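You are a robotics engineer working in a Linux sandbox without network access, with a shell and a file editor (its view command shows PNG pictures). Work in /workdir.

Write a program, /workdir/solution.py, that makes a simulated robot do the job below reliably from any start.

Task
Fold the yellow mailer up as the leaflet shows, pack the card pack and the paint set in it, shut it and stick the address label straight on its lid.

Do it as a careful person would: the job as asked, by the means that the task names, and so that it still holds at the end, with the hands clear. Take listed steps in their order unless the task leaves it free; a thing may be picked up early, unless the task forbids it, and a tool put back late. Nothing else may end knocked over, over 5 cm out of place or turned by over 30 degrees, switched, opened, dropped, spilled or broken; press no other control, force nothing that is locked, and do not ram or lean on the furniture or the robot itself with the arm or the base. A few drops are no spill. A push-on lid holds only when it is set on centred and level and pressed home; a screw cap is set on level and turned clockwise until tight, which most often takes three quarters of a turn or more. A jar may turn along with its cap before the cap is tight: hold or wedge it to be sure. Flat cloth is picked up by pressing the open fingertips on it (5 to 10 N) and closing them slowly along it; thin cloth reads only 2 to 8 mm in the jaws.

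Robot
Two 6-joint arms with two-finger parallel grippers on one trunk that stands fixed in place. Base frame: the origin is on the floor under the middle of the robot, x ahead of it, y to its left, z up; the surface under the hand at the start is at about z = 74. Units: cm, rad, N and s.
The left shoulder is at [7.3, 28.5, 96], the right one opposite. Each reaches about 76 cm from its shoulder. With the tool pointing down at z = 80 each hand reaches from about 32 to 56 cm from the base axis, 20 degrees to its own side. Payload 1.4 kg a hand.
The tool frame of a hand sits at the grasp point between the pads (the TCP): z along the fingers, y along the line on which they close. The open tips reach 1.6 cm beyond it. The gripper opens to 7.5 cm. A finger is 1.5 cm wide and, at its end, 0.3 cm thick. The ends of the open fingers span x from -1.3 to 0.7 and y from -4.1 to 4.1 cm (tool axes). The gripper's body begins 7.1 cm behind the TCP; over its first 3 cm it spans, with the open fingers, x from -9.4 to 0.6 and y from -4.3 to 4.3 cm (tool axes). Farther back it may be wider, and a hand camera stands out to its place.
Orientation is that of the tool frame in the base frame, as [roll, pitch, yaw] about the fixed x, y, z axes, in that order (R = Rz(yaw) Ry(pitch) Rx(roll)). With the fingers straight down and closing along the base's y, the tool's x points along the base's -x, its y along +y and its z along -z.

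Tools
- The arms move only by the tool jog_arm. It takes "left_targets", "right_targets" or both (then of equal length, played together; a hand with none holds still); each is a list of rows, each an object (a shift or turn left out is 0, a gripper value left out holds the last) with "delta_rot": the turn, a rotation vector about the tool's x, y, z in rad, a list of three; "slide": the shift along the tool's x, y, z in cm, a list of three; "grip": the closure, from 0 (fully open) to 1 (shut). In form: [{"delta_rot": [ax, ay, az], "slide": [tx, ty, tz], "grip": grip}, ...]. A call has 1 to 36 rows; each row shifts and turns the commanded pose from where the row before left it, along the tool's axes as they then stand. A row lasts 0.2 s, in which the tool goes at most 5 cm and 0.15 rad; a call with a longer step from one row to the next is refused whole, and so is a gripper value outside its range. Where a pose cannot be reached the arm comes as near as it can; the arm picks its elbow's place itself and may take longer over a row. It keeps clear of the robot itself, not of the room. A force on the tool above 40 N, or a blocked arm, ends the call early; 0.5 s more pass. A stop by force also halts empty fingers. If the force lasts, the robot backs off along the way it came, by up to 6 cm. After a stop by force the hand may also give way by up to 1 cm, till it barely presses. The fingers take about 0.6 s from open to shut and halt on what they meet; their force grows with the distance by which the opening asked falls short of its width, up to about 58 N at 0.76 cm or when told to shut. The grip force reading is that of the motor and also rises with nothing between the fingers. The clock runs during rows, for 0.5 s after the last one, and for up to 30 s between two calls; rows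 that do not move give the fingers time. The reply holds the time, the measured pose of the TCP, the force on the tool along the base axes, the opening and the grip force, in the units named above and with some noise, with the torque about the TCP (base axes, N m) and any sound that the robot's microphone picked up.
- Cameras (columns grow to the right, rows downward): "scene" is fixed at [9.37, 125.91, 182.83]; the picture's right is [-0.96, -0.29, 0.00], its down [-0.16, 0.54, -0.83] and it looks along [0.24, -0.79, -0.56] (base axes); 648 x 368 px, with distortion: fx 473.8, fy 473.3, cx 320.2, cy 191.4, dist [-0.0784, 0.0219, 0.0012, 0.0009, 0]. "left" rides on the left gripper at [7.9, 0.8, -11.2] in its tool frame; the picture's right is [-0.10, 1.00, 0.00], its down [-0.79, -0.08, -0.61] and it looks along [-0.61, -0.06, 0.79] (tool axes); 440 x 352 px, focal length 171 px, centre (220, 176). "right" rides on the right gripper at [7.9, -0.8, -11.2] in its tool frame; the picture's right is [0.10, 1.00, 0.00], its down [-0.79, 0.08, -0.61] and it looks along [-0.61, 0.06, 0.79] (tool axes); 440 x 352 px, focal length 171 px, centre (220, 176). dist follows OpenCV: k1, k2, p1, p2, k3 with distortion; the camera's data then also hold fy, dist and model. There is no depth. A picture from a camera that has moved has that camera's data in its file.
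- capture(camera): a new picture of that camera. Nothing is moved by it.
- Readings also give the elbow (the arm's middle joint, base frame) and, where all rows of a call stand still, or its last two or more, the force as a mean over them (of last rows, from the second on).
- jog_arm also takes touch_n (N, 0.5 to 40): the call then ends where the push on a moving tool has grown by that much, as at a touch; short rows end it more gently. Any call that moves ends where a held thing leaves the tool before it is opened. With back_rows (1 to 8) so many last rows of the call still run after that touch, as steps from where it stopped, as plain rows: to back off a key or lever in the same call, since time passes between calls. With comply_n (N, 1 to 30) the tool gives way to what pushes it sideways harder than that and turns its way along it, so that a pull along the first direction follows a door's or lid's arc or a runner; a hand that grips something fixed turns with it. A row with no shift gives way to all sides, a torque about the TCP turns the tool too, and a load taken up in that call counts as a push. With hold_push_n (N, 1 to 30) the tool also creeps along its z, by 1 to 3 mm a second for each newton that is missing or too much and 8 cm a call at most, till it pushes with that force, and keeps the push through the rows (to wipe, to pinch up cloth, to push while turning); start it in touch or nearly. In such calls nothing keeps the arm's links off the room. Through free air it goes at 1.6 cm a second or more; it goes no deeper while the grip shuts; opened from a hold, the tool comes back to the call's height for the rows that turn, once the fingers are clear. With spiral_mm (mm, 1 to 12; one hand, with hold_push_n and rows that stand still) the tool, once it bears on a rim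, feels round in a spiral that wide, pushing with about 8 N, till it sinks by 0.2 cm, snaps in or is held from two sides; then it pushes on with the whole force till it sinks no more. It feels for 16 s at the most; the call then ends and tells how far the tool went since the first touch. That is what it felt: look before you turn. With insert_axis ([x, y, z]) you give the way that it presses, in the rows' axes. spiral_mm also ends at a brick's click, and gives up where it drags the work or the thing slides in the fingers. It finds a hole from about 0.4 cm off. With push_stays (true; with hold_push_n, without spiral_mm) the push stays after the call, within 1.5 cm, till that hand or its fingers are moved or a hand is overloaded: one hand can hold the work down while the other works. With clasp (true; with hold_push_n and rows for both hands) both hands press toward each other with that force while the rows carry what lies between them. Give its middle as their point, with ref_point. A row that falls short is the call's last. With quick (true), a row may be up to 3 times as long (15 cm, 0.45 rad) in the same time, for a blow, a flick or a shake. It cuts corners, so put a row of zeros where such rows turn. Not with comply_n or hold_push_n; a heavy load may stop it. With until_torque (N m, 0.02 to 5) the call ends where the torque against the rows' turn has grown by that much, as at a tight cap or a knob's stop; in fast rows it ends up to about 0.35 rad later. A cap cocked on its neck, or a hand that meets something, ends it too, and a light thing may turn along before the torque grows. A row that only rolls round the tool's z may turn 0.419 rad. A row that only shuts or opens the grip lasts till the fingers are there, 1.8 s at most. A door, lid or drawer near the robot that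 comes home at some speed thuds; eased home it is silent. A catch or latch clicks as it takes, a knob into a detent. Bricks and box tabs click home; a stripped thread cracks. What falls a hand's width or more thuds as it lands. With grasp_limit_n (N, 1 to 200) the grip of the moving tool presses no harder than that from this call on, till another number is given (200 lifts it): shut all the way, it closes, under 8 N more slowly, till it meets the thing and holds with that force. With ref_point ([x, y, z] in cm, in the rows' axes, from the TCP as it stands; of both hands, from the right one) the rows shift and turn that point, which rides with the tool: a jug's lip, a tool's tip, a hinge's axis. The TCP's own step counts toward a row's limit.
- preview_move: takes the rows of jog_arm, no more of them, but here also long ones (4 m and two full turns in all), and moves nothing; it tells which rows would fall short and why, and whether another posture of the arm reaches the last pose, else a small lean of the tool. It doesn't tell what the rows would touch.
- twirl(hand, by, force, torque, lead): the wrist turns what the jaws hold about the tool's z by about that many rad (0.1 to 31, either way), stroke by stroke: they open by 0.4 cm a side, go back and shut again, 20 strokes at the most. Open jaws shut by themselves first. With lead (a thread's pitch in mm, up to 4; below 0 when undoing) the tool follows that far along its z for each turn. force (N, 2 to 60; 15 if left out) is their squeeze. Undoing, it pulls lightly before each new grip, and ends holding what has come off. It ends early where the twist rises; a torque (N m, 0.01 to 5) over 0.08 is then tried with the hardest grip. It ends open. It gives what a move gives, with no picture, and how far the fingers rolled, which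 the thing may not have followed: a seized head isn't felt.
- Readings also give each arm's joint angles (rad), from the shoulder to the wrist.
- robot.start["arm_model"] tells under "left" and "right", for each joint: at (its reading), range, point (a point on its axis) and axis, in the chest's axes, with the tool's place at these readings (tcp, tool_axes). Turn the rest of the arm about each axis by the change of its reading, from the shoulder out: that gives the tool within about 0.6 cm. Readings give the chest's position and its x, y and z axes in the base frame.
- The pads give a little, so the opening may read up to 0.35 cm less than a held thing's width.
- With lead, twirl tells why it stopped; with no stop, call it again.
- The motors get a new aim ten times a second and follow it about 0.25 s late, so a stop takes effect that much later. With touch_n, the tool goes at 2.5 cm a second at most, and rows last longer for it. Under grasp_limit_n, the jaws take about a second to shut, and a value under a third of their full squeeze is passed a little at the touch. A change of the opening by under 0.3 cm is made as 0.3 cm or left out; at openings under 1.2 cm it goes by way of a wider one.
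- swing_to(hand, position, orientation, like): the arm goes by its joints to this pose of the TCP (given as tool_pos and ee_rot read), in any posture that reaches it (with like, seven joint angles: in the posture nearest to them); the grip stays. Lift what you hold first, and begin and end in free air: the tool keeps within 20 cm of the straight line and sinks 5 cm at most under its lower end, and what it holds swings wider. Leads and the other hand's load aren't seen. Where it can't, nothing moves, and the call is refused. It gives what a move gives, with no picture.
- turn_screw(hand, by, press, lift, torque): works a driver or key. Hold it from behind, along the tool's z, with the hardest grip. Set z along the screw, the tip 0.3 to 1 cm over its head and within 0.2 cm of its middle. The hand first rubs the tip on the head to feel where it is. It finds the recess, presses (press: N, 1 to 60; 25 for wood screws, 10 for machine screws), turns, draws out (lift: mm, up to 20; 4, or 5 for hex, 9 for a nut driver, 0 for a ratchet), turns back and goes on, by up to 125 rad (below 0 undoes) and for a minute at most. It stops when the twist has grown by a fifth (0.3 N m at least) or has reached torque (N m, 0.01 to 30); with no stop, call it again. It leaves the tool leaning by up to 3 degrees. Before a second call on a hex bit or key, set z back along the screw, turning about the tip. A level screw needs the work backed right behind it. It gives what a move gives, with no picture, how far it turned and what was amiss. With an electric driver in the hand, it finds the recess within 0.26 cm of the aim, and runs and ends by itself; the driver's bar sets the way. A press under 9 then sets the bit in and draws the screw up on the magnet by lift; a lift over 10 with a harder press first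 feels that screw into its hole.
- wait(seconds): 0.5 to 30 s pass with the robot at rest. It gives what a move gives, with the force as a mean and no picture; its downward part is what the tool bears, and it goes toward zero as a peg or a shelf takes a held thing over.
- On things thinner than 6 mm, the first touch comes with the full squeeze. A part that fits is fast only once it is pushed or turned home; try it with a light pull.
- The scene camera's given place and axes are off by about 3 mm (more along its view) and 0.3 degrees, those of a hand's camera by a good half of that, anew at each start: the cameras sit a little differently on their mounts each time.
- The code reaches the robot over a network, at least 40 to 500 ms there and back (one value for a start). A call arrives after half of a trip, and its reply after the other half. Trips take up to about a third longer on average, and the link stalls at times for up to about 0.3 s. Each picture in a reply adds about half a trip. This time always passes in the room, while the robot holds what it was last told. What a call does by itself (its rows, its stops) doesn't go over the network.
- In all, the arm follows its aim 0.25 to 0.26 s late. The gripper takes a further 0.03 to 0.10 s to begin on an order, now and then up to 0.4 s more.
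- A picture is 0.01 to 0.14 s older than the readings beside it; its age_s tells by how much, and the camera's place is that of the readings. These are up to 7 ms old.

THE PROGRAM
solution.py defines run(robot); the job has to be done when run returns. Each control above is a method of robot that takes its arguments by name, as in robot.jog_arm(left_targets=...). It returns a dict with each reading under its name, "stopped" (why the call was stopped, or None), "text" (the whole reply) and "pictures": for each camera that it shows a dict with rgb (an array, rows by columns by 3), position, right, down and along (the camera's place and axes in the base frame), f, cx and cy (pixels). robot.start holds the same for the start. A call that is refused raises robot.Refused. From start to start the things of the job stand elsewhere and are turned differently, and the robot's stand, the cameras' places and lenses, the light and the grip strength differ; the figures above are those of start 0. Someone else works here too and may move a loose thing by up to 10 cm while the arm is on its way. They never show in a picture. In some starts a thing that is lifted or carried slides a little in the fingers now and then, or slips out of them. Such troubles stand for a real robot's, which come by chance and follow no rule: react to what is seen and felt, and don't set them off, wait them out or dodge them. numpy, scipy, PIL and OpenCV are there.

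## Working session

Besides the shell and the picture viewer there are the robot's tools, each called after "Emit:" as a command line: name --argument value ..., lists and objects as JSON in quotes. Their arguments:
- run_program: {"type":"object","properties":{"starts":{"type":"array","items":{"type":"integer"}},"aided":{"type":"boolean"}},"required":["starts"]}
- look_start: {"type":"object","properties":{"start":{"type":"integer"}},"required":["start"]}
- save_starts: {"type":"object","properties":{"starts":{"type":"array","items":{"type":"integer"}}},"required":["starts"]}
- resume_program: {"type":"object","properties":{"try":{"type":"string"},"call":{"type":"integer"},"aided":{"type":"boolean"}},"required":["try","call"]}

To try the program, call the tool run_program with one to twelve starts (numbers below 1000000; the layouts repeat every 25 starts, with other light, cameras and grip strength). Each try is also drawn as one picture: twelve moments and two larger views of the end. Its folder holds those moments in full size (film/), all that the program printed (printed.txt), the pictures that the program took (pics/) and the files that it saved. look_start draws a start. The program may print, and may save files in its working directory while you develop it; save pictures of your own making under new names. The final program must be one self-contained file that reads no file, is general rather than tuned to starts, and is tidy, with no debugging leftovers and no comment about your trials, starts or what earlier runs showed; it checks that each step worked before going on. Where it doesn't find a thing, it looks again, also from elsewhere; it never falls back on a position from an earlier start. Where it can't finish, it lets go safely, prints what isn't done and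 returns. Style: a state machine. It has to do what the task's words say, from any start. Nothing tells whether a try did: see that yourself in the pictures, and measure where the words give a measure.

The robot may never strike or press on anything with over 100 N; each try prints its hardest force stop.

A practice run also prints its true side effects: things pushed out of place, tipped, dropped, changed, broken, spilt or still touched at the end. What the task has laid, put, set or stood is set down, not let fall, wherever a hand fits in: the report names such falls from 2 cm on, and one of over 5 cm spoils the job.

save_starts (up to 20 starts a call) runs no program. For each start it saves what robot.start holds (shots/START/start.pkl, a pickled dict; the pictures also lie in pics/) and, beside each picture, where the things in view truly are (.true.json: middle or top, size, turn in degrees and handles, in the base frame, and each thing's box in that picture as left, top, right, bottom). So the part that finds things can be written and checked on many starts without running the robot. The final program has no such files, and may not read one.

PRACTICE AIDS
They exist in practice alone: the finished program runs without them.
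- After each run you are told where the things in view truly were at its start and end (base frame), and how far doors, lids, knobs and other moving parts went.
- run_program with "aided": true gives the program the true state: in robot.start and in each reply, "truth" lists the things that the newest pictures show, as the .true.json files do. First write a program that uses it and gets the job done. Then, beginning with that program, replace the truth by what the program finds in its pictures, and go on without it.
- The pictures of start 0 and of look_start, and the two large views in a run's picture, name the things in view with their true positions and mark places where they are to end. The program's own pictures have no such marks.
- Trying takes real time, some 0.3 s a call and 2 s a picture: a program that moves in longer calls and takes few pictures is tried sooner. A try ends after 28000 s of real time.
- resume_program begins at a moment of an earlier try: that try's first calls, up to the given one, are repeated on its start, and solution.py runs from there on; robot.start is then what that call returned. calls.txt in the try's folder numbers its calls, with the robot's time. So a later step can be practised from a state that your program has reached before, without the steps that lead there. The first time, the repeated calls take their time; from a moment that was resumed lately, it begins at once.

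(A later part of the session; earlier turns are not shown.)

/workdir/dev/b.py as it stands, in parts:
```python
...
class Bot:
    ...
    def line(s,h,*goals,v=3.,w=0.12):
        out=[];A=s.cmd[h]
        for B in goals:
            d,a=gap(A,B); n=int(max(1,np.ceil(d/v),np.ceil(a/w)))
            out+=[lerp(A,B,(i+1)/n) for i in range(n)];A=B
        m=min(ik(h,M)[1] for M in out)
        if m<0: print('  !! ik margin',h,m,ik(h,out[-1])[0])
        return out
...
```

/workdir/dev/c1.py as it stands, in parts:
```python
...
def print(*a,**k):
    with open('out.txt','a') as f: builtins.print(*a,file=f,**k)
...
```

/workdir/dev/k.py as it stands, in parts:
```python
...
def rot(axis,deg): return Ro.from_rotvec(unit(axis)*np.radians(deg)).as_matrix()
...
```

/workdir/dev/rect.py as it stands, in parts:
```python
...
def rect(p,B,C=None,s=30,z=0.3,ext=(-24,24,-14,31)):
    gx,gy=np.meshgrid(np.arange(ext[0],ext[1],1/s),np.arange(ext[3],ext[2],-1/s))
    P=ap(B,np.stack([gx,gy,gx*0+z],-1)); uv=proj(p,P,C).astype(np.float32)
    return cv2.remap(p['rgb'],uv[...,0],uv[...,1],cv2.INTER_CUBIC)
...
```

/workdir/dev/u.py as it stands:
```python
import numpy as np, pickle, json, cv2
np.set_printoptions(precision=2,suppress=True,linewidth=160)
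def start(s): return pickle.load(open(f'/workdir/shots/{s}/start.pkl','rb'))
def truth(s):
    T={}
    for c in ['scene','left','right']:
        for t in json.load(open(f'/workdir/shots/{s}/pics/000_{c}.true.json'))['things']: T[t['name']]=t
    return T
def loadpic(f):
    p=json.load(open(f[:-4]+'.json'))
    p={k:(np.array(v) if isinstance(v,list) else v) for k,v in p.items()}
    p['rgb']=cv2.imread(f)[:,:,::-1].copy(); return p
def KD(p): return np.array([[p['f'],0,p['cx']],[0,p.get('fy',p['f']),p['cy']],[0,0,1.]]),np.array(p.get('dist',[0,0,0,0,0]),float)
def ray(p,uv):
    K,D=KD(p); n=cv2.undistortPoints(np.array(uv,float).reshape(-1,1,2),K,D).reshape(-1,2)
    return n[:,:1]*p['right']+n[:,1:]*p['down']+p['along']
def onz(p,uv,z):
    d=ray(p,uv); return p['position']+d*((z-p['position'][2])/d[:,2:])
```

View /workdir/runs/021_start1/film.png

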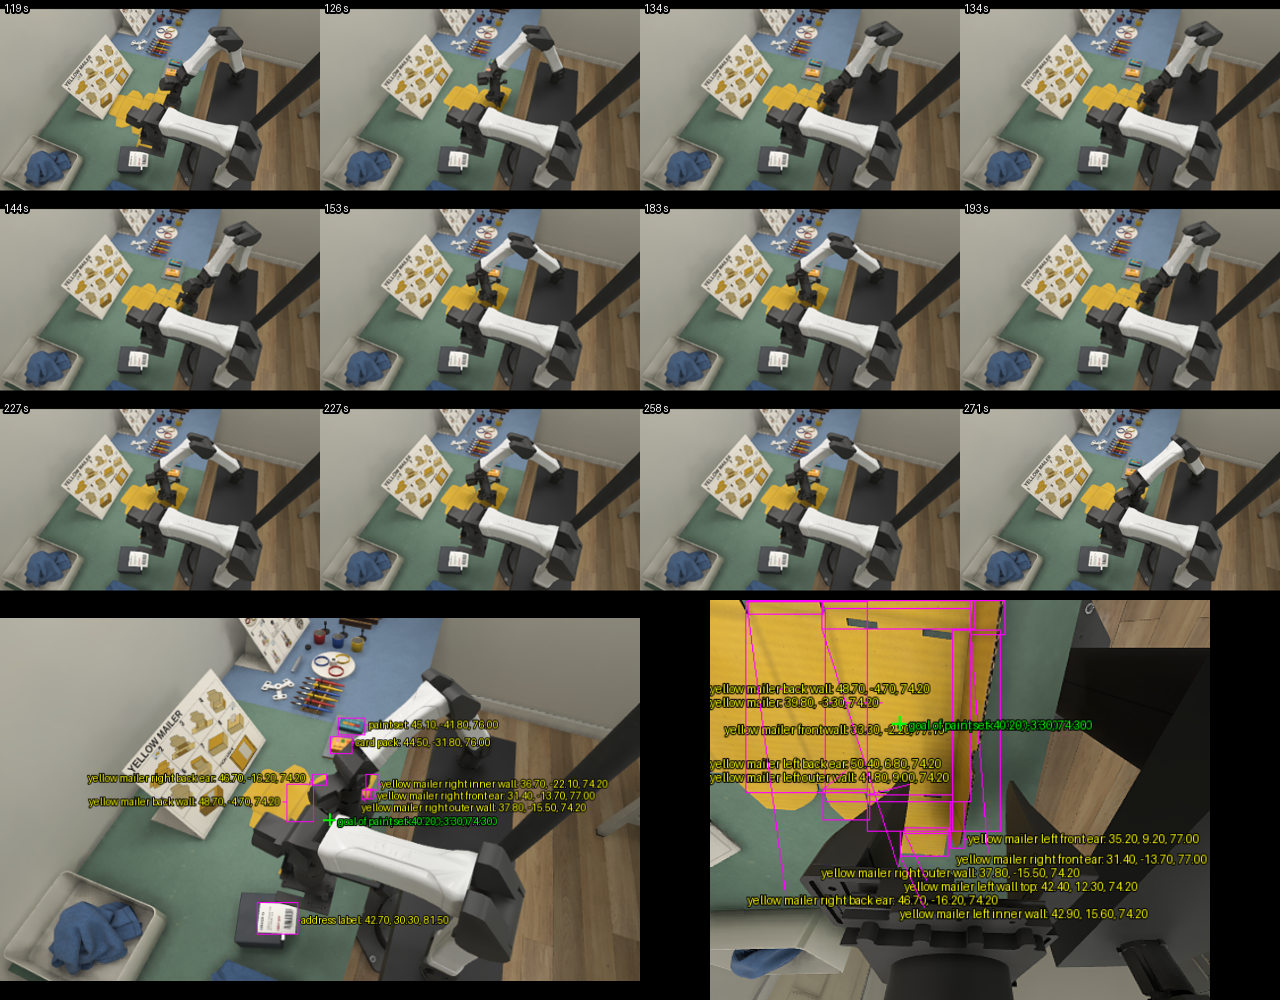

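```bash
cd /workdir; cat dev/e8.py; echo -----; cat dev/e7.py; echo ----; cat dev/e6.py; echo; cat runs/017_start1/out.txt | tail -30; ls pics | head; ls runs/005_start1/pics | head -40
```

```text
def main(robot):
    b=Dev(robot,('017_start1',27)); h='right'; b.sync()
    out=V(0,3.75,1.6); R=tiltX(8)
    RL=aim([0.9,0.15,-1],x=V(-.3,-1,0)); H=at(RL,[-6,1,-1.8])
    def P(th,r): return V(6,-5.91-r*np.cos(np.radians(th)),.15+r*np.sin(np.radians(th)))
    print('clear',[round(clear(b.w('left',H),b.w(h,at(R,P(t,4.5),out))),1) for t in (30,90,150)],ik('left',b.w('left',H)))
    b.mv('left',b.now('left')@T(None,[0,0,0]))
    b.jgo({'left':T(DOWN,[32,22,95])},{'left':1},say=False)
    b.jmv('left',at(RL,[-6,1,7])); b.mv('left',H,v=1.5)
    b.mv(h,at(R,[6,-12,.8],out),tip=out)
    b.mv(h,*[at(R,P(t,6.04)+V(0,.5,-2.2),out) for t in range(30,81,10)],tip=out,v=1)
    last=80
    for th in (90,110,130,150,170):
        b.mv(h,*[at(R,P(t,4.3),out) for t in range(last,th+1,10)],tip=out,v=1)
        if th in(110,):
            b.mv(h,*[at(R,P(t,4.3),out) for t in range(th,th-71,-10)],tip=out,v=1.5); 
            b.mv(h,*[at(R,P(t,4.3),out) for t in range(th-70,th+1,10)],tip=out,v=1.5); b.wait(20); b.rep(h)
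        b.mv(h,*[at(R,P(t,4.3),out) for t in range(th,th-81,-10)],tip=out,v=1.5); last=th-70
    b.wait(30); b.rep(h,cap='scene')
-----
def wall(th,r=3.,x=4.5,dz=0,side=0):
    d=V(0,-np.cos(np.radians(th)),np.sin(np.radians(th)))
    return T(aim(-d,x=X)@rot(Y,side),V(x,-5.91,.15+dz)+r*d)
def main(robot):
    b=Dev(robot,('012_start1',12)); h='right'
    inn=V(0,-3.75,1.6)
    b.mv(h,at(tiltX(-20),[5,-5.5,2],inn),at(tiltX(0),[5,-5.1,3],inn),tip=inn)
    for k in range(2):
        b.mv(h,at(tiltX(0),[5,-4.9,-1.2],inn),tip=inn,v=1)
        w=[5.5,4.8][k]; i2=V(0,-w/2,1.6)
        ws=np.linspace(7.5,w-.8,5)
        b.seq(h,[at(tiltX(0),[5,-5.2,-1.2],[0,-max(w,a)/2,1.6]) for a in ws],grip=1-ws/7.5,tip=inn,grasp_limit_n=6)
        b.mv(h,at(tiltX(0),[5,-5.2,-1.2],i2),grip=1,tip=inn)
        for a in (-20,-38): b.mv(h,at(tiltX(a),[5,-5.4,-1.2],i2),tip=inn,w=.08)
        ws=np.linspace(w,7.5,4)
        b.seq(h,[at(tiltX(-38),[5,-5.4,-.3],[0,-a/2,1.6]) for a in ws],grip=1-ws/7.5,tip=inn)
        b.mv(h,at(tiltX(0),[5,-5.1,1],inn),tip=inn)
    b.mv(h,at(tiltX(0),[5,-4.9,-1.2],inn),tip=inn,v=1,cap='right')
    ws=np.linspace(7.5,0,12)
    b.seq(h,[at(tiltX(0),[5,-5.4,-1.2],[0,-a/2,1.6]) for a in ws],grip=1-ws/7.5,tip=inn,grasp_limit_n=10)
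    b.mv(h,wall(90,3.5,5),grip=.6); b.mv(h,wall(90,3.5,5),grip=.1);  b.wait(1); b.rep(h)
    sd=-30*np.sign((wall(90)[:3,:3]@rot(Y,30)@Z)[0])
    b.mv(h,wall(80,3.5,5,side=sd));b.mv(h,wall(80,3.5,5,side=sd),grip=1,grasp_limit_n=30); last=80
    for th in (90,105,120,135):
        b.mv(h,*[wall(a,3.5,5,side=sd) for a in np.arange(last,th+1,5)],grip=1)
        b.mv(h,wall(th,3.5,5,side=sd),grip=.1); b.wait(1); b.rep(h)
        b.mv(h,wall(th-15,3.5,5,side=sd)); b.mv(h,wall(th-15,3.5,5,side=sd),grip=1); last=th-15
----
import time,re
def row(A,B):
    D=inv(A)@B; return {'slide':D[:3,3].tolist(),'delta_rot':Ro.from_matrix(D[:3,:3]).as_rotvec().tolist()}
def run(robot):
    VAR=int(os.getcwd().split('start')[-1])//25
    b=Dev(robot); rng=np.random.default_rng(VAR)
    H={'left':T(DOWN,[34,30,92]),'right':T(DOWN,[34,-30,92])}
    b.jgo(H,{h:float(VAR>0) for h in H},say=False)
    def ori(h):
        a=rng.uniform(0,360); t=abs(rng.normal(0,32)); return rot(V(np.cos(np.radians(a)),np.sin(np.radians(a)),0),t)@rot(Z,rng.uniform(-120,120)-SIDE[h]*30)@DOWN
    def ok(h,*P):
        last=None
        for A,B in zip(P,P[1:]):
            for t in np.linspace(0,1,6):
                q,m=ik(h,lerp(A,B,t))
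                if m<0.03: return False
        return True
    D=[];t0=time.time()
    while time.time()-t0<420:
        if VAR<2 or len(D)%3:
            h,o=('left','right') if rng.random()<.5 else ('right','left'); s=SIDE[h]
            A=T(ori(o),[rng.uniform(33,44),rng.uniform(-6,6),rng.uniform(78,86)]); R=ori(h)
            E=T(R,A[:3,3]+rng.normal(0,[5,1,4])); S=T(R,E[:3,3]+V(rng.normal(0,4),s*rng.uniform(22,30),rng.normal(0,2)))
            if not(ok(o,H[o],A) and ok(h,H[h],S,E)): continue
            r=robot.preview_move(**{o+'_targets':[row(H[o],A),row(A,A)],h+'_targets':[row(H[h],S),row(S,E)]})
        else:
            h='left' if rng.random()<.5 else 'right'; A=None; R=ori(h)
            S=T(R,[rng.uniform(34,40),rng.uniform(-15,15),rng.uniform(74,82)]); E=T(R,S[:3,3]-V(18,0,0))
            if not ok(h,H[h],S,E): continue
            r=robot.preview_move(**{h+'_targets':[row(H[h],S),row(S,E)]})
        D.append((h,A,S,E,r['text']))
    pickle.dump(D,open('col.pkl','wb')); print(len(D))

#25 r tip [ 4.68 -5.36  0.35] lag [ 0.3   0.12 -1.67] F [ 2.7 -4.4  5.8] o 5.17  fw=63 | box -0.1 0.7 0.1 0
#26 r tip [ 4.62 -5.39  0.33] lag [ 0.34 -0.02 -0.64] F [-2.1  4.6  3.1] o 7.49  fw=29 | box 0.0 0.7 0.2 0
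#27 r tip [ 5.03 -5.14  0.58] lag [-0.02  0.02  0.38] F [-2.6  2.4 -0.8] o 7.5  fw=29 | box 0.0 0.7 0.2 0
#29 r tip [ 4.69 -4.71 -0.03] lag [ 0.27 -0.21 -1.17] F [ 0.7 -1.6  5.9] o 7.48  fw=29 | box 0.0 0.7 0.1 0
#30 r tip [ 4.78 -3.69  0.27] lag [ 0.22  0.57 -1.49] F [ 1.8 -4.4  7.9] o 4.61  fw=34 | box 0.2 2.6 0.1 -1
#31 r tip [ 5.16 -6.23  1.65] lag [-0.14  0.31  0.41] F [-2.2  1.8 -1.1] o 3.19  fw=29 | box 0.3 3.3 0.2 0
#32 r tip [ 5.22 -6.27  1.66] lag [-0.2   0.35  0.4 ] F [-0.6  0.3 -0.6] o 6.79  fw=29 | box 0.3 3.3 0.2 0
#33 r tip [ 5.21 -6.26  1.67] lag [-0.19  0.34  0.39] F [-0.6 -1.5 -1.1] o 6.79  fw=29 | box 0.3 3.3 0.2 0
#34 r tip [ 4.24 -6.35  1.92] lag [0.   0.06 0.3 ] F [-1.   1.1 -1.6] o 6.79  fw=29 | box 0.3 3.3 0.2 0
#35 r tip [ 3.46 -5.47  2.93] lag [ 0.69 -0.76 -0.7 ] F [ 1.7 -1.4  4.1] o 1.23  fw=43 | box -0.2 4.3 0.2 -1
#36 r tip [ 3.16 -3.77  4.34] lag [ 0.94 -2.04 -2.09] F [ 4.8 -3.8 13.1] o 0.6  fw=68 | box -0.4 4.4 0.1 -2
#37 r tip [ 4.26 -5.4   2.47] lag [-0.06 -0.49 -0.21] F [0.1 0.2 0.9] o 6.75  fw=33 | box -0.3 5.8 0.1 0
#38 r tip [ 4.26 -5.41  2.47] lag [-0.06 -0.48 -0.21] F [0.  0.5 0. ] o 6.75  fw=33 | box -0.3 5.8 0.1 0
#39 r tip [ 4.43 -6.5   2.03] lag [-0.22  0.01  0.16] F [-1.1  1.5 -0.8] o 6.75  fw=33 | box -0.3 5.8 0.1 0
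#40 r tip [ 4.28 -6.44  2.11] lag [0. 0. 0.] F [ 0.2  0.6 -1.8] o 0.0 stopped in row 1 (right hand): the held thing left the tool; the commanded pose is now the measured one fw=24 | box -0.4 5.9 0.2 0
#41 r tip [ 4.1  -5.59  2.44] lag [ 0.09  0.23 -0.25] F [ 1.1 -3.   0.1] o 0.0  fw=24 | box -0.5 6.0 0.2 0
#42 r tip [ 4.37 -6.45  2.57] lag [-0.17  1.04 -0.36] F [ 0.3 -2.3  2.7] o 6.73  fw=17 | box -0.6 8.7 0.2 1
#43 r tip [ 4.37 -6.45  2.57] lag [-0.17  1.04 -0.36] F [ 0.1 -1.4  1. ] o 6.73  fw=17 | box -0.6 8.7 0.2 1
#44 r tip [ 4.34 -6.42  2.06] lag [-0.13  0.48  0.21] F [-0.9  1.8 -0.5] o 6.73  fw=24 | box -0.6 8.7 0.2 1
#45 r tip [ 4.32 -6.21  2.02] lag [-0.11  0.29  0.24] F [-1.   0.8 -0.5] o 0.0  fw=24 | box -0.6 8.7 0.2 1
#46 r tip [ 4.16 -4.89  2.24] lag [ 0.05  0.05 -0.27] F [ 0.5 -3.   1. ] o 0.0  fw=24 | box -0.6 8.7 0.2 1
#47 r tip [ 4.32 -5.49  2.49] lag [-0.11  0.62 -0.5 ] F [-0.6 -0.9  0.6] o 6.71  fw=16 | box -0.7 10.1 0.2 3
#48 r tip [ 4.32 -5.49  2.49] lag [-0.11  0.62 -0.5 ] F [-0.3 -0.3  1. ] o 6.71  fw=16 | box -0.7 10.1 0.2 3
#49 r tip [ 4.29 -5.36  1.96] lag [-0.09 -0.01  0.24] F [-0.6  3.2 -1.3] o 6.72  fw=24 | box -0.7 10.1 0.2 3
#50 r tip [ 4.4  -5.48  1.9 ] lag [-0.2   0.11  0.3 ] F [ 0.3  1.1 -0.8] o 0.0  fw=24 | box -0.7 10.1 0.2 3
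#51 r tip [ 4.22 -4.29  1.82] lag [-0.01 -0.12 -0.2 ] F [ 1.7 -5.3  1.8] o 0.0  fw=24 | box -0.7 10.1 0.2 3
#52 r tip [ 4.34 -5.21  2.78] lag [-0.15  0.76 -1.1 ] F [ 0.6 -3.6  2.2] o 6.73  fw=12 bw=-1 | box -0.9 11.1 0.3 5
#53 r tip [ 4.34 -5.2   2.78] lag [-0.15  0.75 -1.1 ] F [ 0.1 -2.3  3.7] o 6.73  fw=12 bw=-1 | box -0.9 11.1 0.3 5
#54 r tip [ 4.25 -5.8   2.12] lag [-0.06  0.9  -0.09] F [-0.7  1.8  1.2] o 6.73  fw=24 | box -0.9 11.1 0.2 5
#55 r tip [ 4.19 -5.    1.63] lag [0.02 0.14 0.36] F [-0.4  1.8 -1.5] o 0.0  fw=24 | box -0.9 11.1 0.2 5
000_left.json
000_left.png
000_right.json
000_right.png
000_scene.json
000_scene.png
003_left.json
003_left.png
005_left.json
005_left.png
008_left.json
008_left.png
010_left.json
010_left.png
012_left.json
012_left.png
015_left.json
015_left.png
017_left.json
017_left.png
019_left.json
019_left.png
020_scene.json
020_scene.png
024_right.json
024_right.png
025_left.json
025_left.png
027_right.json
027_right.png
030_right.json
030_right.png
033_right.json
033_right.png
035_right.json
035_right.png
036_left.json
036_left.png
039_right.json
039_right.png
```

```bash
cd /workdir/dev; cat tab.py | head -40; python3 - <<'E'
from u import *
for s in range(25):
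    T=truth(s)
    f=lambda n:('%5.1f %5.1f %5.0f'%(*T[n]['centre'][:2],T[n]['yaw']) if n in T else '      --         ')
    print('%2d'%s,'|',f('yellow mailer'),'|',f('address label'),'|',f('card pack'),'|',f('paint set'))
print(sorted(set(n for s in range(25) for n in truth(s) if 'mailer' not in n)))
E
```

```text
from rect import *
ims=[]
for s in [1,18,22,23,0,12]:
    p=start(s)['pictures']['scene']; B=T(rot(Z,-90),[0,0,74]); ext=(-60,70,0,90)
    im=rect(p,B,s=7,z=0,ext=ext)
    for x in range(0,90,10): cv2.line(im,(0,(90-x)*7),(1000,(90-x)*7),(255,255,255)); cv2.putText(im,str(x),(0,(90-x)*7),0,.4,(255,0,0))
    for y in range(-60,70,10): cv2.line(im,((y+60)*7,0),((y+60)*7,1000),(255,255,255)); cv2.putText(im,str(-y),((y+60)*7,12),0,.4,(255,0,0))
    ims.append(im)
cv2.imwrite('/workdir/v/m.png',np.vstack([np.hstack(ims[i:i+2]) for i in (0,2,4)])[:,:,::-1])
 0 |  45.9 -10.2  -168 |  38.2  21.8  -115 |  36.8 -51.2   -77 |  46.7 -49.7   -84
 1 |  36.7   1.4   -88 |  42.7  30.3   -73 |  44.5 -31.8  -172 |  45.1 -41.8  -179
 2 |  48.1 -11.2  -112 |  44.7  23.5   -79 |  39.3 -39.4  -136 |  45.8 -47.0  -143
 3 |  36.5  -7.1   -32 |  35.0  31.7  -122 |  33.6 -36.0  -171 |  34.4 -45.9  -178
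 4 |  36.9  -1.1  -111 |  46.3  36.0  -122 |  43.5 -38.3    16 |  41.5 -28.5     9
 5 |  43.7 -10.3  -114 |  48.3  19.3   -87 |  47.5 -42.8   -72 |  57.3 -40.4   -79
 6 |  39.2 -15.2   -58 |  40.2  25.4  -115 |  56.7 -36.1   108 |  46.9 -38.5   101
 7 |  40.0 -17.0   -70 |  51.3  18.0  -102 |  38.1 -46.6  -113 |  47.0 -51.1  -120
 8 |  39.2   3.2  -128 |  33.5  35.7   -79 |  31.6 -29.0   -87 |  41.6 -29.1   -94
 9 |  40.5  -1.9  -127 |  45.7  30.0   -73 |  33.0 -32.0   -96 |  42.8 -33.8  -103
10 |  41.2  -6.3   -79 |  43.5  23.0   -94 |  31.2 -38.0  -168 |  32.5 -47.9  -175
11 |  46.0  -7.9  -119 |  41.8  24.9   -78 |  42.3 -38.6   -99 |  52.0 -40.8  -106
12 |  39.2  -0.8    43 |  36.7  33.0   -76 |  31.4 -26.7   -84 |  41.4 -26.5   -91
13 |  36.6  -8.9   -57 |  36.3  25.4  -110 |  29.7 -43.2   -83 |  39.7 -42.7   -90
14 |  48.9 -10.4  -113 |  50.5  19.4   -70 |  41.9 -46.3   -76 |  51.8 -44.4   -83
15 |  34.0  -2.0   -80 |  27.8  33.2   -65 |  29.1 -30.9  -131 |  36.2 -38.0  -138
16 |  45.8 -15.0  -119 |  40.2  22.8  -117 |  30.3 -47.0   -89 |  40.3 -47.6   -96
17 |  39.6  10.6   -81 |  41.4  42.8   -98 |  58.6 -23.1    96 |  48.6 -23.3    89
18 |  34.6 -13.4  -104 |  41.2  22.6   -87 |  29.4 -50.9     8 |  28.7 -41.0     1
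19 |  33.5   1.6   -88 |  34.5  36.2  -107 |  37.7 -39.7    29 |  33.5 -30.6    22
20 |  43.2  -6.2  -119 |  41.3  24.4  -100 |  43.0 -46.8    16 |  41.0 -37.0     9
21 |  44.4   3.1  -106 |  51.1  39.3   -77 |  45.2 -24.6   -84 |  55.2 -24.3   -91
22 |  45.4 -14.4   -66 |  52.4  24.4   -69 |  43.1 -43.5   -82 |  53.1 -42.9   -89
23 |  27.9  -4.4   -97 |  41.7  22.4   -59 |  35.9 -39.3   155 |  31.0 -48.1   148
24 |  40.6   3.6  -108 |  48.6  37.5   -98 |  39.2 -36.8    10 |  38.1 -26.8     3
['address label', 'card pack', 'folded painting t-shirt', 'label feeder', 'paint set', 'small goods board']
```

```bash
cd /workdir/dev; cat > lay.py <<'E'
from rect import *
import sys
ims=[]
for s in range(25):
    p=start(s)['pictures']['scene']; B=T(rot(Z,-90),[0,0,74]); ext=(-55,65,10,90); k=3.2
    im=rect(p,B,s=k,z=0,ext=ext)
    for x in range(20,90,20): cv2.line(im,(0,int((90-x)*k)),(1000,int((90-x)*k)),(255,255,255)); cv2.putText(im,str(x),(0,int((90-x)*k)),0,.35,(255,0,0))
    for y in (-30,0,30): cv2.line(im,(int((y+55)*k),0),(int((y+55)*k),1000),(255,255,255))
    cv2.putText(im,str(s),(30,20),0,.7,(255,0,0),2)
    ims.append(im)
cv2.imwrite('/workdir/v/m.png',np.vstack([np.hstack(ims[i:i+5]) for i in range(0,25,5)])[:,:,::-1])
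E
python3 lay.py
```

```text
(no output)
```

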